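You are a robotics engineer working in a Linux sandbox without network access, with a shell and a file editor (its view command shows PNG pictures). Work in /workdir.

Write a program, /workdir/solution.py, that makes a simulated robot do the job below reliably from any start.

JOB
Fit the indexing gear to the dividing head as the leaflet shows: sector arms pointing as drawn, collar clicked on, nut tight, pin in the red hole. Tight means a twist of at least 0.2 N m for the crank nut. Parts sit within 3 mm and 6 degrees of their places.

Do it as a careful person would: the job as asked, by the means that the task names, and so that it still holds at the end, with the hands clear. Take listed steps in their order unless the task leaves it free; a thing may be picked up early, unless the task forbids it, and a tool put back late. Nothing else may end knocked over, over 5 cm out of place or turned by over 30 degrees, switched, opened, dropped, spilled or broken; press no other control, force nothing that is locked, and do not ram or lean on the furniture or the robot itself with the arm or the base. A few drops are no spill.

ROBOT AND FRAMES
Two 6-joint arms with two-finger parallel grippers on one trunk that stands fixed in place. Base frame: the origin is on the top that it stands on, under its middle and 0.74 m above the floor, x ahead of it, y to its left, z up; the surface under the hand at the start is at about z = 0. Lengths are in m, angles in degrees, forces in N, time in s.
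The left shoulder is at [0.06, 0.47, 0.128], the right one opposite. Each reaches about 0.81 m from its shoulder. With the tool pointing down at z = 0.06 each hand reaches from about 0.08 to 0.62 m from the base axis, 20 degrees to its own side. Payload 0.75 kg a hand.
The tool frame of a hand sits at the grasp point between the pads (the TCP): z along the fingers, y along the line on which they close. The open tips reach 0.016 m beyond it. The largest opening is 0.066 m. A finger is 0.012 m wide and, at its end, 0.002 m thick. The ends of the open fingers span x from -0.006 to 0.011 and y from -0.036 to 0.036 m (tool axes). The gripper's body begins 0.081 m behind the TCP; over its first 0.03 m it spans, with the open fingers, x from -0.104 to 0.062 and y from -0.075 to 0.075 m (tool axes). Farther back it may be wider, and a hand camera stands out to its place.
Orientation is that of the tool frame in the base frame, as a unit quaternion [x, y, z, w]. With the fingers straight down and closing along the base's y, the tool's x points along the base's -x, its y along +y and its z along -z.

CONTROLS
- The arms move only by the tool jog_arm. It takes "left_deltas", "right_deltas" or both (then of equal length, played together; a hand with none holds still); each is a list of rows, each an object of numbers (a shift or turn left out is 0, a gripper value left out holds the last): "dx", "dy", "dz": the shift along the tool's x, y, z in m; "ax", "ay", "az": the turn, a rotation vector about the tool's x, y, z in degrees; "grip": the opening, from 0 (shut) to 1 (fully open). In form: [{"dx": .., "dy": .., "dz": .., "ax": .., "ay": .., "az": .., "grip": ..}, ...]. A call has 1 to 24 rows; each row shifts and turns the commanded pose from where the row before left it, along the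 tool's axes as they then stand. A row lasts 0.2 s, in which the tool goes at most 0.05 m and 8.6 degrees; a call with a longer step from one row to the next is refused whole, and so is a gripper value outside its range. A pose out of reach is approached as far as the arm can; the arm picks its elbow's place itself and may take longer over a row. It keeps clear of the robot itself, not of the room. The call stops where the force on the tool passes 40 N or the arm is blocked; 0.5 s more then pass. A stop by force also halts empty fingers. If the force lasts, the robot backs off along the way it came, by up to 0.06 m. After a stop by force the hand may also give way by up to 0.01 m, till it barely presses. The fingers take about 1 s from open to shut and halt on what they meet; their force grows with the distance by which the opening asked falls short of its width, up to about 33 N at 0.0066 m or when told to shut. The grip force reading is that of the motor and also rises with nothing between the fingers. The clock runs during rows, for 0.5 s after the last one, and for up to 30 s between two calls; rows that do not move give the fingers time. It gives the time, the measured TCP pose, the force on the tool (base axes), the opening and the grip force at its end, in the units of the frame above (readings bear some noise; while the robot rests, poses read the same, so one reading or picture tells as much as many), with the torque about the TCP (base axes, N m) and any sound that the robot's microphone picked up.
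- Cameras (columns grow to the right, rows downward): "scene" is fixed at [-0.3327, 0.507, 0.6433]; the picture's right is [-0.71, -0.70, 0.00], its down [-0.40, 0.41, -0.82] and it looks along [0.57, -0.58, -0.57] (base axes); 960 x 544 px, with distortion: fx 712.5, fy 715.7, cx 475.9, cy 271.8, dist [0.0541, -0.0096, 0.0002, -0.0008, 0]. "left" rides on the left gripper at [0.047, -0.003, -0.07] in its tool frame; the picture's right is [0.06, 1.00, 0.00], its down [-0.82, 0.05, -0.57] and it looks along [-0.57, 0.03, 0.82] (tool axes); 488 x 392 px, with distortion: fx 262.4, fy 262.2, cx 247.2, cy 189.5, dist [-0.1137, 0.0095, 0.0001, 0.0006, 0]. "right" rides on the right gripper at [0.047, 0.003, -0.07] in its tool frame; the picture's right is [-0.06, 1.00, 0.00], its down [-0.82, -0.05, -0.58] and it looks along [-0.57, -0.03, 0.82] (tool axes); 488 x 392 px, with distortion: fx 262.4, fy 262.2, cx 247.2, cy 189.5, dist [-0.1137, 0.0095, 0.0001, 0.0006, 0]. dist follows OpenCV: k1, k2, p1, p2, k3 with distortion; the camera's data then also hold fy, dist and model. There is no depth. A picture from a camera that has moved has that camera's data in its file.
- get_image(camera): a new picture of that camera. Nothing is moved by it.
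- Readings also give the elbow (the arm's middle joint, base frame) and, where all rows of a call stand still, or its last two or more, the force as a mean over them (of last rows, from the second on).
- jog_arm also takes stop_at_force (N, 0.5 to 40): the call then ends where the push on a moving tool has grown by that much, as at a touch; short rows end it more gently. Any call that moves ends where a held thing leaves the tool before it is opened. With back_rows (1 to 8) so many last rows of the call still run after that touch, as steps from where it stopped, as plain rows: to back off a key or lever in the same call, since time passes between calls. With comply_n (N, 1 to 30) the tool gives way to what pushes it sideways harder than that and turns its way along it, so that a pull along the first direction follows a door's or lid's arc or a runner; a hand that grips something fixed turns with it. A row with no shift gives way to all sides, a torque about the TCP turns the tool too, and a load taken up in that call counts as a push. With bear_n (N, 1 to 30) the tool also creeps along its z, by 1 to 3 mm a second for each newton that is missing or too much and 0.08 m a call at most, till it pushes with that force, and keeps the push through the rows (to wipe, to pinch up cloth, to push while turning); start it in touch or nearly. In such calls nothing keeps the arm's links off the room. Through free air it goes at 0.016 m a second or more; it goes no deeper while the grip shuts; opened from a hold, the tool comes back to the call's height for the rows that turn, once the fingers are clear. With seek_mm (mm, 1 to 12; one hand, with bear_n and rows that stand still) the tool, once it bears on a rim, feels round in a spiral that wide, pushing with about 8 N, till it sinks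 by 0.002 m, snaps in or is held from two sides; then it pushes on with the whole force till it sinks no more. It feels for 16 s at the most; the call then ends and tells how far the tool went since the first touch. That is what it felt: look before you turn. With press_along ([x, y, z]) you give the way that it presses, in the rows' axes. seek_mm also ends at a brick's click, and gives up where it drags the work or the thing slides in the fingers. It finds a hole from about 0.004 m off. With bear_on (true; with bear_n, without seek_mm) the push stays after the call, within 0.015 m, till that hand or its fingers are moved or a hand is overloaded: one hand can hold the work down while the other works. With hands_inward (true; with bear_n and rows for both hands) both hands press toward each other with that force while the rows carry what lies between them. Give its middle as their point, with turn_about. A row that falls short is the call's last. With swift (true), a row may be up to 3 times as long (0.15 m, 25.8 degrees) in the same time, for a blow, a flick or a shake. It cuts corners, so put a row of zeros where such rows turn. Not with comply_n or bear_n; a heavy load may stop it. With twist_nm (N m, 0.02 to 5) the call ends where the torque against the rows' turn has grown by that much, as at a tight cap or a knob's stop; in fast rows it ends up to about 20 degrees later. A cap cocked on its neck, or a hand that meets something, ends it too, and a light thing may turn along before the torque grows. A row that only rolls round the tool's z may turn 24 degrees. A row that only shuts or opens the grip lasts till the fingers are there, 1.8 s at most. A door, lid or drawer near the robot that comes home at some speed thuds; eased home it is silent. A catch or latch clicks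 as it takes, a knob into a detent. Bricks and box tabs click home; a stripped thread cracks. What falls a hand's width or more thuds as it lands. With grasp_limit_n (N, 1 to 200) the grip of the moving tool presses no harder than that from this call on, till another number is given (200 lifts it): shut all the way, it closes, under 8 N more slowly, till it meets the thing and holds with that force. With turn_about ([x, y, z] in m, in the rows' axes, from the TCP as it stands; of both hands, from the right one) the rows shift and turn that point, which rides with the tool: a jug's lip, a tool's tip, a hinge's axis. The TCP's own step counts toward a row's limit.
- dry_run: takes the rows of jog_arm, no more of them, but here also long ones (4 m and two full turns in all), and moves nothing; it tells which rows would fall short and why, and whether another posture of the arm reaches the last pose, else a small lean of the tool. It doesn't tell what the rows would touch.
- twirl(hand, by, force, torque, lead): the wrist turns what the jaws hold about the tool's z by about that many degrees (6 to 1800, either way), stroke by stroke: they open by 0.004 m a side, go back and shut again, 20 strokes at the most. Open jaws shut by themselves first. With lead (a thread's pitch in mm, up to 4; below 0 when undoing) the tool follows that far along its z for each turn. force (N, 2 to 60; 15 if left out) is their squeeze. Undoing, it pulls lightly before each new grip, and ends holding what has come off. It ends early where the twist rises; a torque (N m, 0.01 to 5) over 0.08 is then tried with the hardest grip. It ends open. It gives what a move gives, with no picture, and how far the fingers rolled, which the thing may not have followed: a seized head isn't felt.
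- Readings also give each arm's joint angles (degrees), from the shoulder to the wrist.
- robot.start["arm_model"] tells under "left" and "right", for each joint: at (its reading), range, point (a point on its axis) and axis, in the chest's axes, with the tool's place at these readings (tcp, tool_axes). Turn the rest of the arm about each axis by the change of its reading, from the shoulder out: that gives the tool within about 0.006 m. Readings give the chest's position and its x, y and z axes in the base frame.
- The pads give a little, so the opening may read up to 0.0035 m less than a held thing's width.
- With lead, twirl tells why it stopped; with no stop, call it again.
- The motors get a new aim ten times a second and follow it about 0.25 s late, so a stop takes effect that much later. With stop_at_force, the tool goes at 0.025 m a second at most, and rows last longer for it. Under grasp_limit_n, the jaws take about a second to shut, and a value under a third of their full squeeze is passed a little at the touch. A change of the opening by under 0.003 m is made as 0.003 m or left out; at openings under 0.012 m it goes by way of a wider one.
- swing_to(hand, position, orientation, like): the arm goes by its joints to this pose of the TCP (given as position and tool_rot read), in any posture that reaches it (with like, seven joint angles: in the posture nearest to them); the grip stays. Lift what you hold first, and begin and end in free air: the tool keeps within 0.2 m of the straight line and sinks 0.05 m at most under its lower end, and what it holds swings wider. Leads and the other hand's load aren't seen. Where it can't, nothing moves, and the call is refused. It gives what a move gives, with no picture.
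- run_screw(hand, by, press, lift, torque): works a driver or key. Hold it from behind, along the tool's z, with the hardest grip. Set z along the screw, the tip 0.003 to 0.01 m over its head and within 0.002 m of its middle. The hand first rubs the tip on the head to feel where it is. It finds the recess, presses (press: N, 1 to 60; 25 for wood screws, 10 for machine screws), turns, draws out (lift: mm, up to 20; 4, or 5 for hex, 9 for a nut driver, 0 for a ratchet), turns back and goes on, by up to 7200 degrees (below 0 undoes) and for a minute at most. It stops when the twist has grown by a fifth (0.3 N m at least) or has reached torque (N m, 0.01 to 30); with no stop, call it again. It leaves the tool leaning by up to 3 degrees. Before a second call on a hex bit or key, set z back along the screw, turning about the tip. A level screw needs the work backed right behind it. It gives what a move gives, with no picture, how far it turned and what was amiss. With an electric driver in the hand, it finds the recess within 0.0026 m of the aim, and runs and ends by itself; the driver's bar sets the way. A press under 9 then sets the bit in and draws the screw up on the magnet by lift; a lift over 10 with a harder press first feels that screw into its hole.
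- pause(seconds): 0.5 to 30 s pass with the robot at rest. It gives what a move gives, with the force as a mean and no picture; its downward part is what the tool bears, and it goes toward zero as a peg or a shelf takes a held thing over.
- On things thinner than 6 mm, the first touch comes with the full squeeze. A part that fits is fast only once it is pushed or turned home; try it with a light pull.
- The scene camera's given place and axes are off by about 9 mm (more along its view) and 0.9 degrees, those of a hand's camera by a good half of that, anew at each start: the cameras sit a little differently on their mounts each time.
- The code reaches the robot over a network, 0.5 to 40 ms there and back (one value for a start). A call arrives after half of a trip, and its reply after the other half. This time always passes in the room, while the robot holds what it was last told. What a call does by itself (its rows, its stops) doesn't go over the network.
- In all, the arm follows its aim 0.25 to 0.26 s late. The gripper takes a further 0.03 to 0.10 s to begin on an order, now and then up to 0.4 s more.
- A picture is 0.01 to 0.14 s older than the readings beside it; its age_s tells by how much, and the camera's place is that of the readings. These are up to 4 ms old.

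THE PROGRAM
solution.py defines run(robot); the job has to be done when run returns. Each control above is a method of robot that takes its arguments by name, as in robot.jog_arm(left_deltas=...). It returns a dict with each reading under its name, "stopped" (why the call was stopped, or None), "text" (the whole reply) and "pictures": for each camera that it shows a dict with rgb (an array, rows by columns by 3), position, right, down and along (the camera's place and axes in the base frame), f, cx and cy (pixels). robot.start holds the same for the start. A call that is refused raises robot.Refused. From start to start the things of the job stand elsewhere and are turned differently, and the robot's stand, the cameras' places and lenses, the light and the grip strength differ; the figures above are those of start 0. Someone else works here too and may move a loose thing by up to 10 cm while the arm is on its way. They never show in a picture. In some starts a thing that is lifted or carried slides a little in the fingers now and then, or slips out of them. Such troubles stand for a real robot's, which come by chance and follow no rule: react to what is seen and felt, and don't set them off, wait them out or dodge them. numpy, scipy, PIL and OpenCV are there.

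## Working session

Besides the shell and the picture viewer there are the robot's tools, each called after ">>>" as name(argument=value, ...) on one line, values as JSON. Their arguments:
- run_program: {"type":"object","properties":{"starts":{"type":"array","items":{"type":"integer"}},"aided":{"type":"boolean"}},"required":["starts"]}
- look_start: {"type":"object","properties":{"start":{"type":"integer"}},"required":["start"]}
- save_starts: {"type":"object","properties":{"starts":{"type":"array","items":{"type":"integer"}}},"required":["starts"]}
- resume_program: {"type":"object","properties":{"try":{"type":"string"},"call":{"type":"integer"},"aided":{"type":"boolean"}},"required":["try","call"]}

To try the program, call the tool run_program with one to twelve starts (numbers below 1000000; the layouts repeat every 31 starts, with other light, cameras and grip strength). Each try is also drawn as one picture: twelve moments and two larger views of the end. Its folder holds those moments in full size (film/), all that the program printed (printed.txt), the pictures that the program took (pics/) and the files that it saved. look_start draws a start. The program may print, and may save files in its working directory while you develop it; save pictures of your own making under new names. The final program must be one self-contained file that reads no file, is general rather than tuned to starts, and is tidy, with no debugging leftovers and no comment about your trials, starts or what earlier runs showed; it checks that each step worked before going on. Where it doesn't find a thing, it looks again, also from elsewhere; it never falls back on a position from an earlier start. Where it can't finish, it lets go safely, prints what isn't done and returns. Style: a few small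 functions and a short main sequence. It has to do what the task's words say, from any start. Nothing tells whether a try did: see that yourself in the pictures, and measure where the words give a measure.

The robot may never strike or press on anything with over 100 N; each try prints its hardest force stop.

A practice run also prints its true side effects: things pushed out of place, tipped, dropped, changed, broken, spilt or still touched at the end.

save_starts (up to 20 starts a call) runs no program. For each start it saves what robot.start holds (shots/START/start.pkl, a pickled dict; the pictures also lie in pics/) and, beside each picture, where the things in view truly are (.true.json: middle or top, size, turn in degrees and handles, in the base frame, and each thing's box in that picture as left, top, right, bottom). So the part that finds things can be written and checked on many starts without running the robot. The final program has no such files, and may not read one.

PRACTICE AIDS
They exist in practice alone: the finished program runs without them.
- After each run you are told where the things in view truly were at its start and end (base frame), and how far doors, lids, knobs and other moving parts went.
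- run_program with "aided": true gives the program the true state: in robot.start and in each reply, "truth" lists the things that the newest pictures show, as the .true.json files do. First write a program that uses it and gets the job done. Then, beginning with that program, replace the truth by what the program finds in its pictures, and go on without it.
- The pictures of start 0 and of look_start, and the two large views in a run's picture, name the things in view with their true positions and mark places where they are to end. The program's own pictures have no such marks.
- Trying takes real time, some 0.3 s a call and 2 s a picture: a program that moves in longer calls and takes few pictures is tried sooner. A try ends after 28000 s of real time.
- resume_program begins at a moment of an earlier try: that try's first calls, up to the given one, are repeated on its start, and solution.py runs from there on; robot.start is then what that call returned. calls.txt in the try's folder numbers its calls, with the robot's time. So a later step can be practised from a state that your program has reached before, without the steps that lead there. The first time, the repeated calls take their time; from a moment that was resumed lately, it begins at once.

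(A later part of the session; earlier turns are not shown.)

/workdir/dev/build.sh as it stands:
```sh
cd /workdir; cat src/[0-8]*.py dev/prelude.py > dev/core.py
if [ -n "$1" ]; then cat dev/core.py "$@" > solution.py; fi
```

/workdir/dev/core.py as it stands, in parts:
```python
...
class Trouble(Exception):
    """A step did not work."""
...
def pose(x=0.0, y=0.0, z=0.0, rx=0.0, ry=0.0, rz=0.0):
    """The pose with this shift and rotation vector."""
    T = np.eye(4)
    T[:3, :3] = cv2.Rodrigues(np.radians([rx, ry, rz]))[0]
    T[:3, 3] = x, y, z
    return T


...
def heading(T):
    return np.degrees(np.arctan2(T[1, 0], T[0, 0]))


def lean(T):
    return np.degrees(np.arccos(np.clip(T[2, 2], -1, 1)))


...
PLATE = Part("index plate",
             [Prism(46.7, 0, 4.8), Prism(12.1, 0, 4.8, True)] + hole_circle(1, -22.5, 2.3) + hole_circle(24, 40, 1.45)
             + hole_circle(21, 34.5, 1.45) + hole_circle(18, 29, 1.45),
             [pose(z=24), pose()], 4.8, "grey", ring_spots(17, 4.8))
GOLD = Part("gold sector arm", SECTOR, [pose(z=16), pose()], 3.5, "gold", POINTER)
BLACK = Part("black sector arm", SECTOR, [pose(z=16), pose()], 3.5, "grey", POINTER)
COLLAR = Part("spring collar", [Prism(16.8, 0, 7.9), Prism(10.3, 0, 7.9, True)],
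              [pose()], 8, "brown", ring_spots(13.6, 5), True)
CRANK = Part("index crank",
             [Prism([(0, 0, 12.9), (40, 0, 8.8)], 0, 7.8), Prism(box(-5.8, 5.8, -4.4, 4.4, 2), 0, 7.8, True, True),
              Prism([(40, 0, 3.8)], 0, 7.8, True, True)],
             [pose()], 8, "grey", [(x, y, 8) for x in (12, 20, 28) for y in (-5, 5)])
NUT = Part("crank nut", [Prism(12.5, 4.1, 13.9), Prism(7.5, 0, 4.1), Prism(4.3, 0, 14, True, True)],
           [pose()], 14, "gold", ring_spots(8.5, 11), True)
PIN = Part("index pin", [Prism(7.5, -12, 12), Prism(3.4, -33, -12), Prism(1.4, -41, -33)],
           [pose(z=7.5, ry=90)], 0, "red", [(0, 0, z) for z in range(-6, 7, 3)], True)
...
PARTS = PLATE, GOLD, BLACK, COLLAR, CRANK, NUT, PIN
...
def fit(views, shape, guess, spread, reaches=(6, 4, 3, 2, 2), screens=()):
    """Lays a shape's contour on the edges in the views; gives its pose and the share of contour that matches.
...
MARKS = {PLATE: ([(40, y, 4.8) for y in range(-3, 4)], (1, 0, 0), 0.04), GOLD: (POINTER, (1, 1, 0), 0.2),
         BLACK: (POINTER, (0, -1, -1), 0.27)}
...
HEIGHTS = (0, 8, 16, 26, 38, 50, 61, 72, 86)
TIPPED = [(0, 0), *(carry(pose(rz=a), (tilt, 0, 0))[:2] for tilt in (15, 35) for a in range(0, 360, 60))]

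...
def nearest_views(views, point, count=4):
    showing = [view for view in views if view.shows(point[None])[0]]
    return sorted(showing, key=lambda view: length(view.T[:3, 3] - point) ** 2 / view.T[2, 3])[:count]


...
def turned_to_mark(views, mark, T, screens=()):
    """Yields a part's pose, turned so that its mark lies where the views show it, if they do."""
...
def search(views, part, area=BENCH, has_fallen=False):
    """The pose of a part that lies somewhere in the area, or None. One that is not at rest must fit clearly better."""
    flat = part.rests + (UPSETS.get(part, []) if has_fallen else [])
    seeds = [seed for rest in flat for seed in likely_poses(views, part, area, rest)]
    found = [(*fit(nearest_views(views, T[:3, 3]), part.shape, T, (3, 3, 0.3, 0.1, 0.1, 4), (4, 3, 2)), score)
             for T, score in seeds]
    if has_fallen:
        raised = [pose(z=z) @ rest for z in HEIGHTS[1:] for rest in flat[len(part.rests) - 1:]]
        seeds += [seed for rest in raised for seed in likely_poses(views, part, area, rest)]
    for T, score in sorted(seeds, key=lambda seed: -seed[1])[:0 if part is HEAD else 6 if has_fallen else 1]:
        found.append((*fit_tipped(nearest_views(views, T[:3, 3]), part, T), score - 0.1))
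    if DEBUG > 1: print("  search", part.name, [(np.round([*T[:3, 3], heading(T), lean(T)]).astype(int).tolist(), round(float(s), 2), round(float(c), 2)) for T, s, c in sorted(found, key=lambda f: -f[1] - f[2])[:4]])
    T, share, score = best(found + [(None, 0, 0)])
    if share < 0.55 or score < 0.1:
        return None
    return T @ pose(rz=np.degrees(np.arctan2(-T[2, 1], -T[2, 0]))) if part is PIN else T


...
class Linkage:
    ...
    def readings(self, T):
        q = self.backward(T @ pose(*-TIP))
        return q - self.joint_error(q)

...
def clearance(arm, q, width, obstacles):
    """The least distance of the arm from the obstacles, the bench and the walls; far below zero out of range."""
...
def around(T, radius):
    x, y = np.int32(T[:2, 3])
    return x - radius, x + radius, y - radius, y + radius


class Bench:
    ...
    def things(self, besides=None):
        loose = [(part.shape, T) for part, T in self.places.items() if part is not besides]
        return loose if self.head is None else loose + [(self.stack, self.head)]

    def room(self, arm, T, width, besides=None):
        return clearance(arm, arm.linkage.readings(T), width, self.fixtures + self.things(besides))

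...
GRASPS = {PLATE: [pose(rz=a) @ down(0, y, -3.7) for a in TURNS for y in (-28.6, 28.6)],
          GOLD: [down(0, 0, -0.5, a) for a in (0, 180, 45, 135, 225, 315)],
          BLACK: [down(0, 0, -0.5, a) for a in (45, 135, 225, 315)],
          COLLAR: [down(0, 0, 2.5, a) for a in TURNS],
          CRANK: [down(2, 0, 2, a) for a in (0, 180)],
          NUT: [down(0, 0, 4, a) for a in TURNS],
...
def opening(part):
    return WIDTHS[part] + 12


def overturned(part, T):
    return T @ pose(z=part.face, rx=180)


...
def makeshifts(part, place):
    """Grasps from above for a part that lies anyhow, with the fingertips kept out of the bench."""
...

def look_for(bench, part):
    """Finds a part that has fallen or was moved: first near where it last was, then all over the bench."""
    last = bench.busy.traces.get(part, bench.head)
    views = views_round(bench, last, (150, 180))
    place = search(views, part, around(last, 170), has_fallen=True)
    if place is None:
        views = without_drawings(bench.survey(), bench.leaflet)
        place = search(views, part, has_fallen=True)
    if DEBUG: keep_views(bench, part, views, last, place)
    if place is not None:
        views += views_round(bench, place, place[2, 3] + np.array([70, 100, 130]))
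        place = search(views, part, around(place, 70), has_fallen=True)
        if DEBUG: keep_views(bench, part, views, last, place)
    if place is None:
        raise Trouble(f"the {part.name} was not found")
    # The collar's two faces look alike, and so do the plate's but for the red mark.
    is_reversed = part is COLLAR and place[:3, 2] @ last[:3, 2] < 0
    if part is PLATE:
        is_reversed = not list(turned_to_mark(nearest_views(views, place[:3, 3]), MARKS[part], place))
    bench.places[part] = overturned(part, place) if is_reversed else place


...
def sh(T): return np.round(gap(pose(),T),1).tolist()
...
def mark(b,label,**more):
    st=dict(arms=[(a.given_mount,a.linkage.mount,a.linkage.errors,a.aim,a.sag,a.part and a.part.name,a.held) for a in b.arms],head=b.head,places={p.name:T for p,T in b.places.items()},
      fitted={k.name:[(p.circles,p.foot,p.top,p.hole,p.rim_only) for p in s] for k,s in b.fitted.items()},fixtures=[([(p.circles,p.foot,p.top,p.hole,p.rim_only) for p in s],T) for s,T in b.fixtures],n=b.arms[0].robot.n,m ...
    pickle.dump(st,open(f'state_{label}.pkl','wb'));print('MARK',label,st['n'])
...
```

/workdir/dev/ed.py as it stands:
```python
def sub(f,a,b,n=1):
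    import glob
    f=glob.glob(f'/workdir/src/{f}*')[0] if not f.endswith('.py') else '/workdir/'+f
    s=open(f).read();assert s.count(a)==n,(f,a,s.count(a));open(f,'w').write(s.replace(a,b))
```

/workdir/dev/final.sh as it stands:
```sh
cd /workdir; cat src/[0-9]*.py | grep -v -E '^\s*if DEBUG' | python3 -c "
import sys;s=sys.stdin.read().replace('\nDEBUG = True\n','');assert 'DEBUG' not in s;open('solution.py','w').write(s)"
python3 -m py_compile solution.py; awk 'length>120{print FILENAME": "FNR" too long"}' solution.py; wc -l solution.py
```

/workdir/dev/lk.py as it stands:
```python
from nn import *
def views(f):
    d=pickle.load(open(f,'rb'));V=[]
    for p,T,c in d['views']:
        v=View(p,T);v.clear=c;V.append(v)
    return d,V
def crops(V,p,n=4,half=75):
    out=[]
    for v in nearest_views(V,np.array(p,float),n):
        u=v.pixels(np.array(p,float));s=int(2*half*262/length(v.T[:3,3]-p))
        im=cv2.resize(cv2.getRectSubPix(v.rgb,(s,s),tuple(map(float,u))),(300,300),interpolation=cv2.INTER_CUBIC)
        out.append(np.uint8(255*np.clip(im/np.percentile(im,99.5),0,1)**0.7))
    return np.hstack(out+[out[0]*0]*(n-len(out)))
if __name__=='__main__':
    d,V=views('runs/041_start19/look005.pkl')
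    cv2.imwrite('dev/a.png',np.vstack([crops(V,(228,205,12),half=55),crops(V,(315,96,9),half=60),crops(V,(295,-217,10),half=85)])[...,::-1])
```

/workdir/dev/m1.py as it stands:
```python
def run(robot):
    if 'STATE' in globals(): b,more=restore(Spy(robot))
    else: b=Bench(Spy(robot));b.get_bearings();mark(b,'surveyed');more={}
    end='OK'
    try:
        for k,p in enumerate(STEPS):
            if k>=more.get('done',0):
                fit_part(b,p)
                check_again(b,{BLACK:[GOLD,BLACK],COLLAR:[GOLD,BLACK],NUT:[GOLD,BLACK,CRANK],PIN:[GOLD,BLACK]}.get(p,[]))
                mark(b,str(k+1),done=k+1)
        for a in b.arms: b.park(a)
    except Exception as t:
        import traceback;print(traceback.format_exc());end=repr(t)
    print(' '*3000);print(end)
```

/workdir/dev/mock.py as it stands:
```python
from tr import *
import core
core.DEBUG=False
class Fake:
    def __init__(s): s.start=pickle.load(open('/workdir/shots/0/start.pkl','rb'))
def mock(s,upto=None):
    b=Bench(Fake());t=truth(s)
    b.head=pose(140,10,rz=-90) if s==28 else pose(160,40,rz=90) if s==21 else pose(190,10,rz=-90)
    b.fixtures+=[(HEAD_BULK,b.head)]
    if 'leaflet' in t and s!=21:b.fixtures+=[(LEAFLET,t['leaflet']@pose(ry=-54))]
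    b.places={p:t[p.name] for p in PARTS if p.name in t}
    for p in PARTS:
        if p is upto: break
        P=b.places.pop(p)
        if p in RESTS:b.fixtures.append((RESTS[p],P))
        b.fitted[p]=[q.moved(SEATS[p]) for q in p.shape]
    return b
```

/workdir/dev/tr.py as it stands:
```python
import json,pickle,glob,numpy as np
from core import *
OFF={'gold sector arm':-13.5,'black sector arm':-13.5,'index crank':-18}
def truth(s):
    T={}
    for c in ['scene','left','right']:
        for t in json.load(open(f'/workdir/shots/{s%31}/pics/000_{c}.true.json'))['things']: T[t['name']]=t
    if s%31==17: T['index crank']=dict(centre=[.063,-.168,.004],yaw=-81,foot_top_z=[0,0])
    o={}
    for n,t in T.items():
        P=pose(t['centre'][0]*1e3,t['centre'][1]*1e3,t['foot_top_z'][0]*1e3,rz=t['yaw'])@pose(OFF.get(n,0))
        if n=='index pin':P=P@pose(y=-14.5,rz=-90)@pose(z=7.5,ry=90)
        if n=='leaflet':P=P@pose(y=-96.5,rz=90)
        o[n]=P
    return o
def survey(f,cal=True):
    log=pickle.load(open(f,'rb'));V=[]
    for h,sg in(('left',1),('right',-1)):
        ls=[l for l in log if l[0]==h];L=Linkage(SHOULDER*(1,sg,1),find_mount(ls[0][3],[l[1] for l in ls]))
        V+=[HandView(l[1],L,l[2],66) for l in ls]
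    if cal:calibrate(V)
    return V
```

```bash
cd /workdir && sh dev/build.sh && cat dev/nn.py | head -20; cat dev/prelude.py; cat > dev/t_nut.py <<'E'
from lk import *
import core,glob,sys
core.DEBUG=2
for f in sorted(glob.glob('runs/04[0-5]*/look*.pkl')):
    d,V=views(f)
    if sys.argv[1] not in d['part']: continue
    p=[p for p in PARTS if p.name==d['part']][0]
    pl=d['place']
    print(f,d['part'],len(V),None if pl is None else np.round([*pl[:3,3],lean(pl)]), d.get('true'))
    T=search(V,p,around(pl,70) if pl is not None else around(d['last'],170),True)
E
./py dev/t_nut.py nut
```

```text
from core import *
import core
def load(f):
    d=pickle.load(open(f,'rb'));v=View(d['picture'],d['T']);v.clear=d['clear'];v.picture=d['picture']
    return v,[([Prism(*p) for p in s],T) for s,T in d['items']]
def sh(T): return np.round(gap(pose(),T),1).tolist()
np.set_printoptions(linewidth=200,suppress=True,precision=1)
def extra(reply):
    return ' | '.join(l for l in reply['text'].split('\n') if not l.startswith(('left_','right_','chest','time_s','left joints','right joints','stops so far')))
import pickle
def keep_survey(views): pickle.dump([('left' if v.linkage.shoulder[1]>0 else 'right',v.picture,v.q,v.linkage.mount) for v in views],open('survey.pkl','wb'))
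NOTES=[]
def note(label,v,items,c=None,half=110):
    sc=240/half;u=v.pixels(items[0][1][:3,3] if c is None else np.array(c,float));x0,y0=int(u[0]-half),int(u[1]-half)
    im=cv2.warpAffine(v.rgb,np.array([[sc,0,-x0*sc],[0,sc,-y0*sc]],float),(480,480),flags=cv2.INTER_CUBIC)
    im=(255*np.clip(im/max(np.percentile(im,99.7),1),0,1)**0.7).astype(np.uint8)
    for k,(shape,T) in enumerate(items):
        for p in v.pixels(carry(T,visible_contour(v,shape,T,items[:k]+items[k+1:])[:,:3])): cv2.circle(im,tuple(np.int32(np.round((p-(x0,y0))*sc)).tolist()),1,((0,255,255),(255,0,255),(0,255,0))[k],-1)
    im=np.ascontiguousarray(im[::-1,::-1,::-1]);cv2.putText(im,f'{len(NOTES)} {label}',(3,16),0,0.55,(0,255,255),1)
    cv2.imwrite('n%03d.jpg'%len(NOTES),im);NOTES.append(label)
    pickle.dump(dict(label=label,picture=v.picture,T=v.T,clear=v.clear,items=[([(p.circles,p.foot,p.top,p.hole,p.rim_only) for p in s],T) for s,T in items]),open('n%03d.pkl'%(len(NOTES)-1),'wb'))
    return len(NOTES)-1
class Spy:
    def __init__(s,r): s.r=r;s.start=r.start;s.Refused=r.Refused;s.n=0;s.truth=None
    def __getattr__(s,k):
        def f(**kw):
            o=getattr(s.r,k)(**kw);s.n+=1
            if o.get('truth'): s.truth=o['truth']
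            if k!='get_image' and extra(o): print('   [%d %s]'%(s.n,k),extra(o)[:400])
            return o
        return f
def sh(T): return np.round(gap(pose(),T),1).tolist()
def true(b,part):
    t=b.arms[0].robot.truth
    if isinstance(t,dict):t=t.get('things',t)
    return [(x['centre'],x['yaw'],x['tilt'],x['foot_top_z']) for x in t or [] if x['name']==part.name]
def mark(b,label,**more):
    st=dict(arms=[(a.given_mount,a.linkage.mount,a.linkage.errors,a.aim,a.sag,a.part and a.part.name,a.held) for a in b.arms],head=b.head,places={p.name:T for p,T in b.places.items()},
      fitted={k.name:[(p.circles,p.foot,p.top,p.hole,p.rim_only) for p in s] for k,s in b.fitted.items()},fixtures=[([(p.circles,p.foot,p.top,p.hole,p.rim_only) for p in s],T) for s,T in b.fixtures],n=b.arms[0].robot.n,more=more,busy=b.arms.index(b.busy),spots=b.spots,askew={p.name:a for p,a in b.askew.items()})
    pickle.dump(st,open(f'state_{label}.pkl','wb'));print('MARK',label,st['n'])
def restore(robot):
    st=pickle.loads(STATE);robot.n=st['n']
    robot.start=dict(robot.pause(seconds=0.5));robot.start['pictures']={h:dict(position=[0,0,0],right=[1,0,0],down=[0,1,0],along=[0,0,1]) for h in('left','right')}
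    b=Bench(robot)
    for a,s in zip(b.arms,st['arms']): a.given_mount,a.linkage.mount,a.linkage.errors,a.aim,a.sag,n,a.held=s;a.part={p.name:p for p in PARTS}.get(n)
    b.head=st['head'];b.places={p:st['places'][p.name] for p in PARTS if p.name in st['places']};b.fitted={k:[Prism(*p) for p in st['fitted'][k.name]] for k in (HEAD,*PARTS) if k.name in st['fitted']} if 'fitted' in st else {HEAD:[Prism(*p) for p in st['stack']]};b.fixtures=[([Prism(*p) for p in s],T) for s,T in st['fixtures']]
    b.askew={p:st['askew'][p.name] for p in PARTS if p.name in st.get('askew',{})}
    b.leaflet=b.fixtures[5][1]
    for a in b.arms: a.is_shut=a.part is not None
    b.busy=b.arms[st.get('busy',0)]
    b.spots=st.get('spots',np.array([(x,y) for x in(170,230) for y in(-150,130)]))
    return b,st['more']
def arm_low(a,h): return a.part is not None
def peek(b,a,label='peek'):
    v=a.look();print('  peek',note(label,v,[(a.part.shape,a.tips@a.held),(b.stack,b.head)]),sh(inverse(b.head@SEATS[a.part])@a.tips@a.held),true(b,a.part))
def alltrue(b):
    t=b.arms[0].robot.truth
    if isinstance(t,dict):t=t.get('things',t)
    return ' '.join('%s(%d,%d,%d|%d,%d)'%(x['name'].split()[0 if 'sector' in x['name'] else 1][:3],*[round(1000*c) for c in x['centre']],x['yaw'],x['tilt']) for x in t or [] if x['name'] in [p.name for p in PARTS] and x['centre'][2]>0.05)
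def probe_twist(a):
    out=[]
    for t in (0.24,0.28,0.32,0.38):
        a.grip(36);a.roll(a.aim[5]-45);a.grip(0);f=a.robot.pause(seconds=0.5)[a.side+'_finger_force']
        out.append(not a.roll(a.aim[5]+44,2,twist_nm=t))
        if not out[-1]: break
    print('   probe',f,out)
def keep_views(b,part,views,last,place):
    k=len([n for n in NOTES if n=='found'])
    ns=[note('found',v,[(part.shape,place)],half=70) for v in nearest_views(views,place[:3,3],2)] if place is not None else [note('found',views[0],[(part.shape,last)],half=240)]
    pickle.dump(dict(part=part.name,last=last,place=place,true=true(b,part),head=b.head,views=[(v.picture,v.T,v.clear) for v in views]),open('look%03d.pkl'%ns[0],'wb'))
    print('  found',part.name,ns,None if place is None else (np.round(place[:3,3]).tolist(),round(heading(place)),round(lean(place))),true(b,part))
runs/040_start26/look111.pkl crank nut 4 [182. 111.  -0.   0.] [([0.183, 0.112, 0.007], -3.0, 0, [0.0, 0.014])]
  search crank nut [([182, 111, 0, -2, 0], 0.88, 0.84), ([183, 111, -1, -6, 3], 0.89, 0.74), ([183, 111, -1, -12, 3], 0.89, 0.55), ([183, 111, -1, -5, 3], 0.89, 0.32)]
runs/040_start26/look113.pkl crank nut 8 [182. 111.  -0.   0.] [([0.183, 0.112, 0.007], -3.0, 0, [0.0, 0.014])]
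  search crank nut [([182, 111, 0, -1, 0], 0.87, 0.86), ([182, 111, 0, 1, 1], 0.88, 0.76), ([182, 111, 0, -9, 2], 0.87, 0.41), ([181, 111, 18, 8, 175], 0.57, 0.46)]
runs/040_start26/look118.pkl crank nut 4 [155. 160.  -0.   0.] [([0.156, 0.161, 0.007], -139.0, 0, [0.0, 0.014])]
  search crank nut [([155, 160, 0, 0, 0], 0.91, 0.77), ([155, 160, -1, -8, 1], 0.91, 0.67), ([155, 160, -1, -11, 1], 0.9, 0.36), ([155, 160, -1, -16, 1], 0.9, 0.34)]
runs/040_start26/look120.pkl crank nut 8 [155. 161.  -1.   0.] [([0.156, 0.161, 0.007], -139.0, 0, [0.0, 0.014])]
  search crank nut [([155, 161, 0, 0, 0], 0.85, 0.78), ([155, 160, -1, -7, 2], 0.84, 0.68), ([155, 160, -1, -2, 2], 0.82, 0.49), ([155, 161, -1, 9, 1], 0.83, 0.38)]
runs/040_start29/look124.pkl crank nut 4 [160. 257.  -0.   0.] [([0.153, 0.256, 0.007], -115.0, 0, [0.0, 0.014])]
  search crank nut [([160, 257, 0, -1, 0], 0.93, 0.58), ([161, 256, 0, -10, 7], 0.92, 0.48), ([161, 256, 0, -6, 7], 0.92, 0.24), ([158, 259, 18, 12, 161], 0.69, 0.3)]
runs/040_start29/look126.pkl crank nut 8 [160. 257.   0.   0.] [([0.153, 0.256, 0.007], -115.0, 0, [0.0, 0.014])]
  search crank nut [([160, 257, 0, -2, 0], 0.95, 0.64), ([160, 257, 0, 1, 3], 0.94, 0.54), ([160, 257, 0, -3, 3], 0.94, 0.3), ([161, 261, 1, -159, 27], 0.74, 0.19)]
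runs/045_start4/look042.pkl crank nut 4 [ 22. 190.  14. 180.] [([0.02, 0.189, 0.007], 137.0, 0, [0.0, 0.014])]
  search crank nut [([22, 190, 0, -1, 0], 0.9, 0.82), ([22, 191, -4, 3, 2], 0.91, 0.72), ([22, 191, -4, -1, 2], 0.91, 0.69), ([22, 190, -3, -10, 3], 0.91, 0.62)]
runs/045_start4/look044.pkl crank nut 8 [ 22. 190.  14. 180.] [([0.02, 0.189, 0.007], 137.0, 0, [0.0, 0.014])]
  search crank nut [([22, 190, 0, -1, 0], 0.92, 0.83), ([22, 191, -1, -14, 2], 0.93, 0.73), ([22, 190, -1, -4, 2], 0.93, 0.64), ([22, 190, -1, -11, 3], 0.94, 0.42)]
runs/045_start4/look047.pkl crank nut 4 [ 22. 190.  14. 180.] [([0.02, 0.189, 0.007], 137.0, 0, [0.0, 0.014])]
  search crank nut [([22, 190, 0, -1, 0], 0.92, 0.82), ([22, 191, -4, 7, 4], 0.94, 0.72), ([22, 191, -4, 7, 4], 0.93, 0.64), ([22, 192, -3, -12, 9], 0.97, 0.46)]
runs/045_start4/look049.pkl crank nut 8 [ 22. 191.  14. 180.] [([0.02, 0.189, 0.007], 137.0, 0, [0.0, 0.014])]
  search crank nut [([22, 190, 0, -1, 0], 0.94, 0.83), ([22, 191, -2, -1, 2], 0.95, 0.73), ([22, 191, -2, 0, 3], 0.95, 0.61), ([22, 191, -2, -1, 3], 0.95, 0.44)]
runs/045_start4/look052.pkl crank nut 4 [ 22. 190.  -0.   0.] [([0.02, 0.189, 0.007], 137.0, 0, [0.0, 0.014])]
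  search crank nut [([22, 190, 0, -1, 0], 0.93, 0.82), ([22, 191, -1, 9, 4], 0.95, 0.72), ([22, 191, -2, 4, 5], 0.96, 0.65), ([22, 192, -1, 7, 7], 0.98, 0.47)]
runs/045_start4/look054.pkl crank nut 8 [ 22. 190.  -0.   0.] [([0.02, 0.189, 0.007], 137.0, 0, [0.0, 0.014])]
  search crank nut [([22, 190, 0, -1, 0], 0.92, 0.83), ([22, 190, -1, -3, 2], 0.93, 0.73), ([22, 190, -1, -7, 1], 0.91, 0.58), ([22, 190, -1, -8, 1], 0.96, 0.44)]
runs/045_start8/look039.pkl crank nut 4 [283. 172.  12.  89.] [([0.279, 0.183, 0.013], -163.0, 90, [-0.003, 0.03])]
  search crank nut [([279, 188, 13, -79, 90], 0.84, 0.53), ([278, 188, 13, -163, 89], 0.89, 0.46), ([278, 188, 13, -161, 89], 0.88, 0.43), ([278, 188, 13, -163, 89], 0.89, 0.28)]
runs/045_start8/look041.pkl crank nut 8 [283. 172.  12.  90.] [([0.279, 0.183, 0.013], -163.0, 90, [-0.003, 0.03])]
  search crank nut [([278, 188, 13, -157, 89], 0.88, 0.44), ([278, 188, 13, -85, 90], 0.88, 0.41), ([278, 188, 13, -153, 89], 0.87, 0.31), ([278, 188, 13, -154, 90], 0.91, 0.25)]
runs/045_start8/look046.pkl crank nut 4 [319. 210.  14. 180.] [([0.317, 0.211, 0.013], -104.0, 174, [0.004, 0.022])]
  search crank nut [([317, 212, -3, -7, 14], 0.96, 0.66), ([318, 210, 0, 0, 0], 0.8, 0.76), ([317, 212, -3, -5, 15], 0.96, 0.5), ([319, 210, 14, 1, 180], 0.83, 0.63)]
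runs/045_start8/look048.pkl crank nut 8 [319. 210.  14. 180.] [([0.317, 0.211, 0.013], -104.0, 174, [0.004, 0.022])]
  search crank nut [([317, 211, -3, -4, 12], 0.93, 0.67), ([318, 210, -1, 0, 0], 0.74, 0.77), ([319, 210, 14, 1, 180], 0.82, 0.64), ([317, 211, -3, 4, 12], 0.94, 0.43)]
runs/045_start8/look053.pkl crank nut 4 [411. 391.  15.  96.] [([0.404, 0.389, 0.013], 111.0, 90, [-0.003, 0.029])]
  search crank nut [([411, 391, 15, 92, 92], 0.84, 0.42), ([410, 391, 13, -166, 90], 0.79, 0.41), ([411, 391, 15, 98, 92], 0.85, 0.31), ([411, 391, 15, 106, 92], 0.82, 0.27)]
runs/045_start8/look055.pkl crank nut 8 [410. 390.  13.  90.] [([0.404, 0.389, 0.013], 111.0, 90, [-0.003, 0.029])]
  search crank nut [([410, 391, 14, -72, 89], 0.73, 0.38), ([410, 391, 13, -166, 90], 0.7, 0.37), ([410, 391, 14, 127, 89], 0.74, 0.27), ([411, 391, 14, -74, 89], 0.75, 0.22)]
runs/045_start8/look060.pkl crank nut 4 [410. 419.   0.   0.] [([0.41, 0.42, 0.007], 14.0, 0, [0.0, 0.014])]
  search crank nut [([410, 419, 0, 0, 0], 0.84, 0.76), ([411, 419, 1, -13, 5], 0.84, 0.66), ([411, 419, 1, -12, 6], 0.84, 0.48), ([411, 419, 1, -11, 6], 0.84, 0.3)]
runs/045_start8/look062.pkl crank nut 8 [411. 419.   0.   0.] [([0.41, 0.42, 0.007], 14.0, 0, [0.0, 0.014])]
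  search crank nut [([411, 419, 1, -1, 0], 0.93, 0.76), ([411, 419, 1, -7, 1], 0.94, 0.66), ([411, 419, 1, -9, 1], 0.93, 0.36), ([411, 419, 1, -7, 1], 0.92, 0.21)]
```

```bash
cd /workdir && cat > /tmp/t.py <<'E'
from lk import *
d,V=views('runs/045_start8/look048.pkl');d2,V2=views('runs/045_start4/look054.pkl');d3,V3=views('runs/040_start29/look126.pkl')
cv2.imwrite('dev/a.png',np.vstack([crops(V,(317,211,12),half=35),crops(V2,(22,190,9),half=35),crops(V3,(160,257,9),half=35)])[...,::-1])
E
./py /tmp/t.py
```

```text
(no output)
```

View /workdir/dev/a.png

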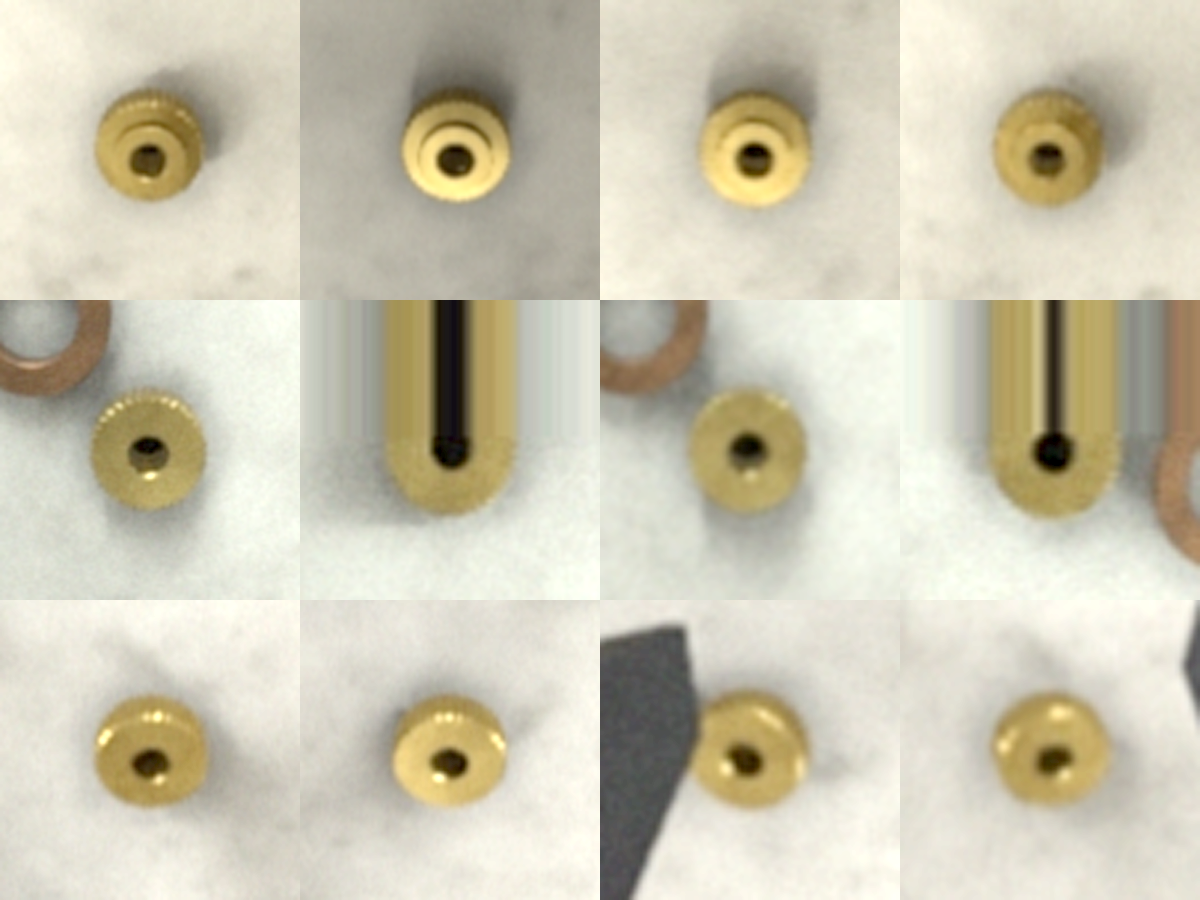

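```bash
cd /workdir && cat > /tmp/t.py <<'E'
from lk import *
import glob
for f in sorted(glob.glob('runs/04[0-5]*/look*.pkl')):
    d,V=views(f)
    if 'nut' not in d['part'] or 60<lean(d['place'])<120: continue
    p=d['place'][:3,3]; N=nearest_views(V,p)
    T,s=fit(N,NUT.shape,pose(*p[:2]),(3,3,.3,.1,.1,4),(4,3,2))
    U,s2=fit(N,NUT.shape,overturned(NUT,T),(3,3,.3,.1,.1,4),(4,3,2))
    print(f,round(s,2),round(s2,2),round(fit(N,NUT.shape[1:2],overturned(NUT,T),np.full(6,0.3),(2,2))[1],2))
E
./py /tmp/t.py
```

```text
runs/040_start26/look111.pkl 0.89 0.52 0.0
runs/040_start26/look113.pkl 0.88 0.42 0.0
runs/040_start26/look118.pkl 0.91 0.57 0.0
runs/040_start26/look120.pkl 0.84 0.46 0.0
runs/040_start29/look124.pkl 0.92 0.44 0.16
runs/040_start29/look126.pkl 0.94 0.41 0.16
runs/045_start4/look042.pkl 0.88 0.66 0.0
runs/045_start4/look044.pkl 0.93 0.65 0.0
runs/045_start4/look047.pkl 0.91 0.61 0.0
runs/045_start4/look049.pkl 0.93 0.63 0.0
runs/045_start4/look052.pkl 0.94 0.61 0.0
runs/045_start4/look054.pkl 0.93 0.56 0.0
runs/045_start8/look046.pkl 0.77 0.84 0.41
runs/045_start8/look048.pkl 0.73 0.82 0.34
runs/045_start8/look060.pkl 0.84 0.47 0.0
runs/045_start8/look062.pkl 0.93 0.37 0.0
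```

```bash
cd /workdir && cat > /tmp/e.py <<'E'
from ed import sub
sub('70','''def look_for(bench, part):''','''def is_reversed(views, part, place, last):
    """Whether a part with much the same outline from both sides lies the other way up than it was found."""
    if part is PLATE:
        return not list(turned_to_mark(views, MARKS[part], place))
    if part is NUT and lean(place) < 20:
        level = pose(*place[:2, 3], max(place[2, 3], 0))
        upright, upset = (fit(views, part.shape, T, LEVEL, (4, 3, 2))[1] for T in (level, overturned(part, level)))
        return upset > upright - 0.1
    return part is COLLAR and place[:3, 2] @ last[:3, 2] < 0


def look_for(bench, part):''')
sub('70','''    # The collar's two faces look alike, and so do the plate's but for the red mark.
    is_reversed = part is COLLAR and place[:3, 2] @ last[:3, 2] < 0
    if part is PLATE:
        is_reversed = not list(turned_to_mark(nearest_views(views, place[:3, 3]), MARKS[part], place))
    bench.places[part] = overturned(part, place) if is_reversed else place
''','''    near = nearest_views(views, place[:3, 3])
    bench.places[part] = overturned(part, place) if is_reversed(near, part, place, last) else place
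''')
sub('35','''part.shape, T, (3, 3, 0.3, 0.1, 0.1, 4), (4, 3, 2)), score)
             for T, score in seeds]''','''part.shape, T, LEVEL, (4, 3, 2)), score) for T, score in seeds]''')
sub('35','''TIPPED = ''','''LEVEL = (3, 3, 0.3, 0.1, 0.1, 4)
TIPPED = ''')
E
./py /tmp/e.py; sh dev/build.sh; cat dev/plan.py; cat dev/flip.py
```

```text
from mock import *
import sys,time
def tele(a,T,pace=0): a.q=a.aim=a.linkage.readings(T)
Arm.step=tele
for s in map(int,sys.argv[1:]):
    out=[];t0=time.time()
    for p in PARTS:
        b=mock(s,p)
        if p not in b.places: out.append(p.name+' ?');continue
        try:
            a,g,proper=choose_grasp(b,p);T=b.places[p]@g
            if not proper: out.append(f'{p.name} makeshift {b.room(a,T,opening(p),p):.0f} lean {180-lean(T):.0f}')
            for k,st in enumerate((down(*PARKING*np.array([1,a.sign,1])),b.easiest(a,[b.head@down(0,0,116,x) for x in TURNS],66))):
                stage=f'to{k}';tele(a,st);a.width=66;a.part=None
                core.approach(b,a,p,g) if hasattr(core,'approach') else b.go(a,nudged(T,z=HOVER))
            stage='from';tele(a,nudged(T,z=25));a.part=p;a.held=inverse(g);a.width=WIDTHS[p];b.places.pop(p)
            if proper:
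                seat=max((SEATS[p]@pose(rz=x) for x in (TURNS if p.is_round else [0])),key=lambda S:b.ease(a,nudged(b.head@S@g,z=45),a.width+8))
                b.go(a,nudged(b.head@seat@g@pose(-12,1.6*a.held[1,3]),z=RIMS[p][0]+14))
        except Trouble as e: out.append(f'{p.name} {stage}: {e}')
    print(s,round(time.time()-t0),out,flush=True)
def until_proper(b,part):
    for _ in range(7):
        try:
            put_away(b,b.busy)
            if part not in b.places: look_for(b,part)
            print('STATE',part.name,true(b,part),round(lean(b.places[part])))
            if choose_grasp(b,part)[2]: return true(b,part)[0][2]
            take(b,part)
        except Trouble as t: print(t)
def run(robot):
    b=Bench(Spy(robot));b.get_bearings();mark(b,'surveyed');out=[]
    for part in FLIP:
        try:
            if part is PLATE:
                take(b,part);b.busy.held=overturned(part,b.busy.held);put_away(b,b.busy);b.places.pop(part,0)
            else:
                if part is NUT:
                    shape=NUT.shape;NUT.shape=[Prism(12.7,0.1,10.7),shape[1]]
                b.places[part]=overturned(part,b.places[part])
                try: take(b,part)
                finally:
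                    if part is NUT: NUT.shape=shape
        except Trouble as t: print(t)
        out.append((part.name,until_proper(b,part)))
    print(' '*3000);print(out)
```

```bash
cd /workdir && (./py dev/plan.py $(seq 0 15) > /tmp/p1.txt 2>&1 & ./py dev/plan.py $(seq 16 30) > /tmp/p2.txt 2>&1; wait); cat /tmp/p1.txt /tmp/p2.txt; sh dev/final.sh
```

```text
0 4 ['index pin makeshift 5 lean 9']
1 4 ['index crank makeshift 14 lean 0', 'index pin makeshift 12 lean 0']
2 3 ['index pin makeshift 16 lean 0']
3 3 []
4 4 ['index pin makeshift 24 lean 0']
5 5 []
6 3 []
7 3 ['index crank makeshift 14 lean 9', 'index pin makeshift 42 lean 0']
8 3 []
9 4 []
10 3 []
11 5 ['index pin makeshift 11 lean 0']
12 11 ['crank nut makeshift 17 lean 9', 'index pin makeshift 17 lean 0']
13 2 []
14 4 ['index pin makeshift 13 lean 0']
15 4 ['index pin makeshift 66 lean 0']
16 4 ['index crank makeshift 0 lean 41']
17 3 []
18 3 ['index pin from: no hand has room to take the index pin']
19 3 []
20 4 ['index pin makeshift 17 lean 0']
21 3 []
22 3 []
23 4 ['index pin makeshift 13 lean 9']
24 3 []
25 3 []
26 4 []
27 4 ['index pin makeshift 37 lean 0']
28 4 ['index pin makeshift 13 lean 9']
29 4 []
30 6 ['spring collar makeshift 15 lean 20', 'crank nut makeshift 16 lean 9']
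solution.py: 537 too long
solution.py: 1332 too long
1429 solution.py
```

```bash
cd /workdir && cat dev/mock.py; cat > /tmp/t.py <<'E'
from mock import *
for s,p in ((18,PIN),(16,CRANK),(0,PIN)):
    b=mock(s,p);pl=b.places[p];print(s,sh(pl),round(heading(pl)),'leaflet',sh(b.leaflet))
    G=list(makeshifts(p,pl))+GRASPS[p]
    R=sorted(product(b.arms,G),key=lambda c:-b.room(c[0],pl@c[1],opening(p),p))
    for a,g in R[:3]:
        q=a.linkage.readings(pl@g)
        print(a.side,np.round(q),round(180-lean(pl@g)),[round(float(clearance(a,q,opening(p),[o])),1) for o in b.fixtures+b.things(p)])
    print([ (k.name,np.round(T[:3,3]).tolist()) for k,T in b.places.items()])
E
./py /tmp/t.py
```

```text
from tr import *
import core
core.DEBUG=False
class Fake:
    def __init__(s): s.start=pickle.load(open('/workdir/shots/0/start.pkl','rb'))
def mock(s,upto=None):
    b=Bench(Fake());t=truth(s)
    b.head=pose(140,10,rz=-90) if s==28 else pose(160,40,rz=90) if s==21 else pose(190,10,rz=-90)
    b.fixtures+=[(HEAD_BULK,b.head)]
    if 'leaflet' in t and s!=21:b.fixtures+=[(LEAFLET,t['leaflet']@pose(ry=-54))]
    b.places={p:t[p.name] for p in PARTS if p.name in t}
    for p in PARTS:
        if p is upto: break
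        P=b.places.pop(p)
        if p in RESTS:b.fixtures.append((RESTS[p],P))
        b.fitted[p]=[q.moved(SEATS[p]) for q in p.shape]
    return bTraceback (most recent call last):
  File "/tmp/t.py", line 3, in <module>
    b=mock(s,p);pl=b.places[p];print(s,sh(pl),round(heading(pl)),'leaflet',sh(b.leaflet))
                                                                           ~~^^^^^^^^^^^
  File "/workdir/dev/core.py", line 1458, in sh
    def sh(T): return np.round(gap(pose(),T),1).tolist()
                               ~~~^^^^^^^^^^
  File "/workdir/dev/core.py", line 54, in gap
    return np.r_[B[:3, 3] - A[:3, 3], Rotation.from_matrix(B[:3, :3] @ A[:3, :3].T).as_rotvec(degrees=True)]
                 ~^^^^^^^
TypeError: 'NoneType' object is not subscriptable
```

```bash
cd /workdir && sed -i "s/sh(b.leaflet)/sh(b.fixtures[5][1])/" /tmp/t.py; ./py /tmp/t.py
```

```text
18 [271.3, -25.5, 7.5, -68.5, 69.8, 68.5] 89 leaflet [286.6, 111.1, 0.0, -1.4, -54.0, -2.8]
right [ 62.  24. 102.  12.  34. -52.] 22 [58.4, 58.4, 58.4, 58.4, 4.4, -3.6, 58.4, 58.4, 58.4, 0.5]
right [ 62.  23. 103.  13.  33. 127.] 22 [63.5, 63.5, 63.5, 63.5, 5.5, -3.6, 63.5, 53.5, 63.5, 7.1]
right [ 63.  21. 110.  18.  19. -44.] 31 [45.4, 45.4, 45.4, 45.4, 2.7, -4.0, 45.4, 45.4, 45.4, -2.6]
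[('index pin', [271.0, -26.0, 8.0])]
16 [380.0, -154.7, 0.0, -0.0, -0.0, -179.0] -179 leaflet [362.6, 104.1, 0.0, -1.4, -54.0, -2.8]
right [ 63.  19. 126. -90.  39. 144.] 51 [14.9, 14.9, 14.9, 14.9, 14.9, 0.5, 14.9, 14.9, 14.9, 14.9, 14.9, 14.9]
right [ 59.  16. 123. -72.  30. 123.] 41 [31.2, 31.2, 31.2, 31.2, 31.2, 0.5, 31.2, 27.5, 31.2, 31.2, 31.2, 31.2]
right [ 60.  17. 124. -74.  31. -55.] 41 [16.6, 16.6, 16.6, 16.6, 16.6, 0.4, 16.6, 16.6, 16.6, 16.6, 16.6, 16.6]
[('index crank', [380.0, -155.0, 0.0]), ('crank nut', [306.0, 92.0, 0.0]), ('index pin', [195.0, -130.0, 7.0])]
0 [99.3, 7.3, 7.5, -92.1, 51.1, 92.1] 122 leaflet [425.6, 39.6, 0.0, 0.9, -54.0, 1.8]
right [ 86.  61.  35.  -3. 115. -24.] 31 [6.5, 19.2, 40.8, 40.8, 6.6, 40.8, 40.8, 40.8, 40.8, 6.3]
right [ 87.  28.  92.  -7.  53. 134.] 9 [6.0, 15.1, 78.4, 78.4, 20.8, 78.4, 78.4, 78.4, 78.4, 5.4]
left [-87.  34.  81.   7.  71. -47.] 9 [6.0, 15.1, 78.4, 78.4, 20.8, 78.4, 78.4, 78.4, 78.4, 5.4]
[('index pin', [99.0, 7.0, 7.0])]
```

View /workdir/shots/18/pics/000_scene.png

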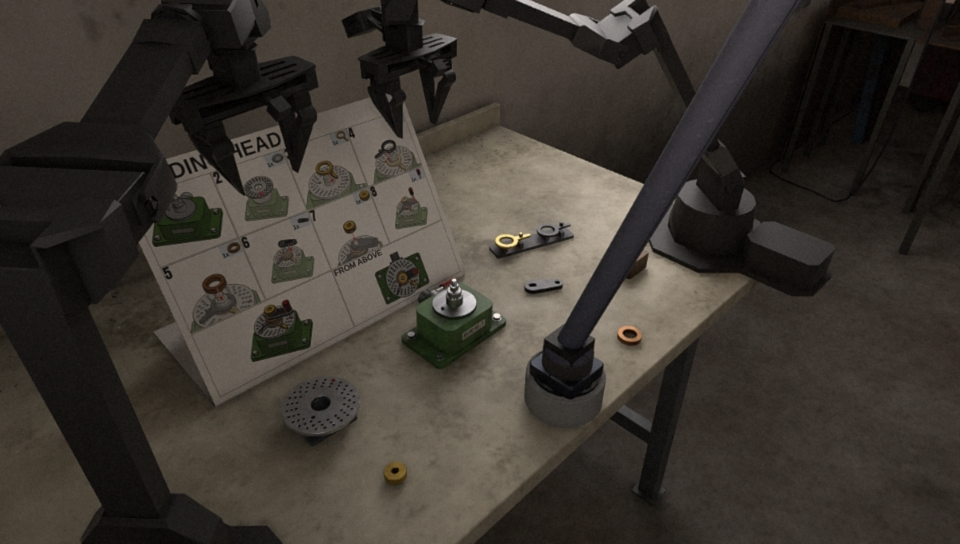

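```bash
cd /workdir && cat > /tmp/e.py <<'E'
from ed import sub
sub('70','righting, -3)]','righting, -6)]')
sub('70','''    raise Trouble(f"no hand has room to take''','''    bench.busy.traces[part], bench.failed = bench.places.pop(part), []
    raise Trouble(f"no hand has room to take''')
sub('40','''    mottle = np.log(grey) - cv2.GaussianBlur(np.log(grey) * bare, (0, 0), 5) / (cv2.GaussianBlur(bare, (0, 0), 5) + 1e-6)
''','''    shade = cv2.GaussianBlur(np.log(grey) * bare, (0, 0), 5) / (cv2.GaussianBlur(bare, (0, 0), 5) + 1e-6)
    mottle = np.log(grey) - shade
''')
sub('75','''STEPS = {PLATE: (put_on_plate, settle_plate), GOLD: (put_on_sector, settle_sector), BLACK: (put_on_sector, settle_sector),
         COLLAR: (put_on_collar, settle_collar), CRANK: (put_on_crank, settle_crank), NUT: (put_on_nut, settle_nut),
         PIN: (put_on_pin, jiggle)}''','''STEPS = {PLATE: (put_on_plate, settle_plate), GOLD: (put_on_sector, settle_sector),
         BLACK: (put_on_sector, settle_sector), COLLAR: (put_on_collar, settle_collar),
         CRANK: (put_on_crank, settle_crank), NUT: (put_on_nut, settle_nut), PIN: (put_on_pin, jiggle)}''')
E
./py /tmp/e.py; sh dev/final.sh; sh dev/build.sh dev/m1.py; cp -r src src_046; cat dev/end.py dev/k.sh dev/l.sh; df -h . | tail -1
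```

```text
1431 solution.py
import sys,cv2,numpy as np
# end views of runs -> dev/a.png
ims=[cv2.imread(f'/workdir/runs/{r}/film.png')[600:] for r in sys.argv[1:]]
cv2.imwrite('/workdir/dev/a.png',np.vstack(ims))
# compact trouble log: sh dev/k.sh RUN [from] [lines]
cd /workdir; W=300 sh dev/l.sh $1 "${2:-MARK s}" 2000 | grep -v -E "inspect|peek|peck 0|come down|^dropped|MARK|heard: snap|torque grew" | sed -E 's/(True|False) \[[^]]*\]/\1/; s/(lay down \[[^]]*\] [0-9]+ [0-9]+).*/\1/; s/,\[-?0[^]]*\]\)\]/)/; s/(index|spring) //g; s/crank nut/nut/' | cut -c1-${W:-130} | head -${3:-60}
# usage: sh dev/l.sh RUN [from-pattern] [lines] [exclude]
cd /workdir; awk -v p="${2:-.}" '$0~p{f=1} f' runs/$1/printed.txt | grep -v -E "^  (${4:-close|head|sight|held|stop|rise}) |^ *$" | sed -E 's/ \(the readings are from after the stop\).*//; s/; the commanded pose.*//; s/, /,/g; s/ +/ /g; s/\.0([],])/\1/g; s/ sector arm//; s/pla\(190,10,59[^)]*\)//; s/col\(190,10,74[^)]*\)//; s/gol\(18.,.,67.-13[3-7],0\)//; s/bla\(18.,..,71.13[3-7],0\)//; s/stopped in .*limit at//' | cut -c1-${W:-170} | head -${3:-30}
/dev/vda        252G  9.2G   73G  12% /
```

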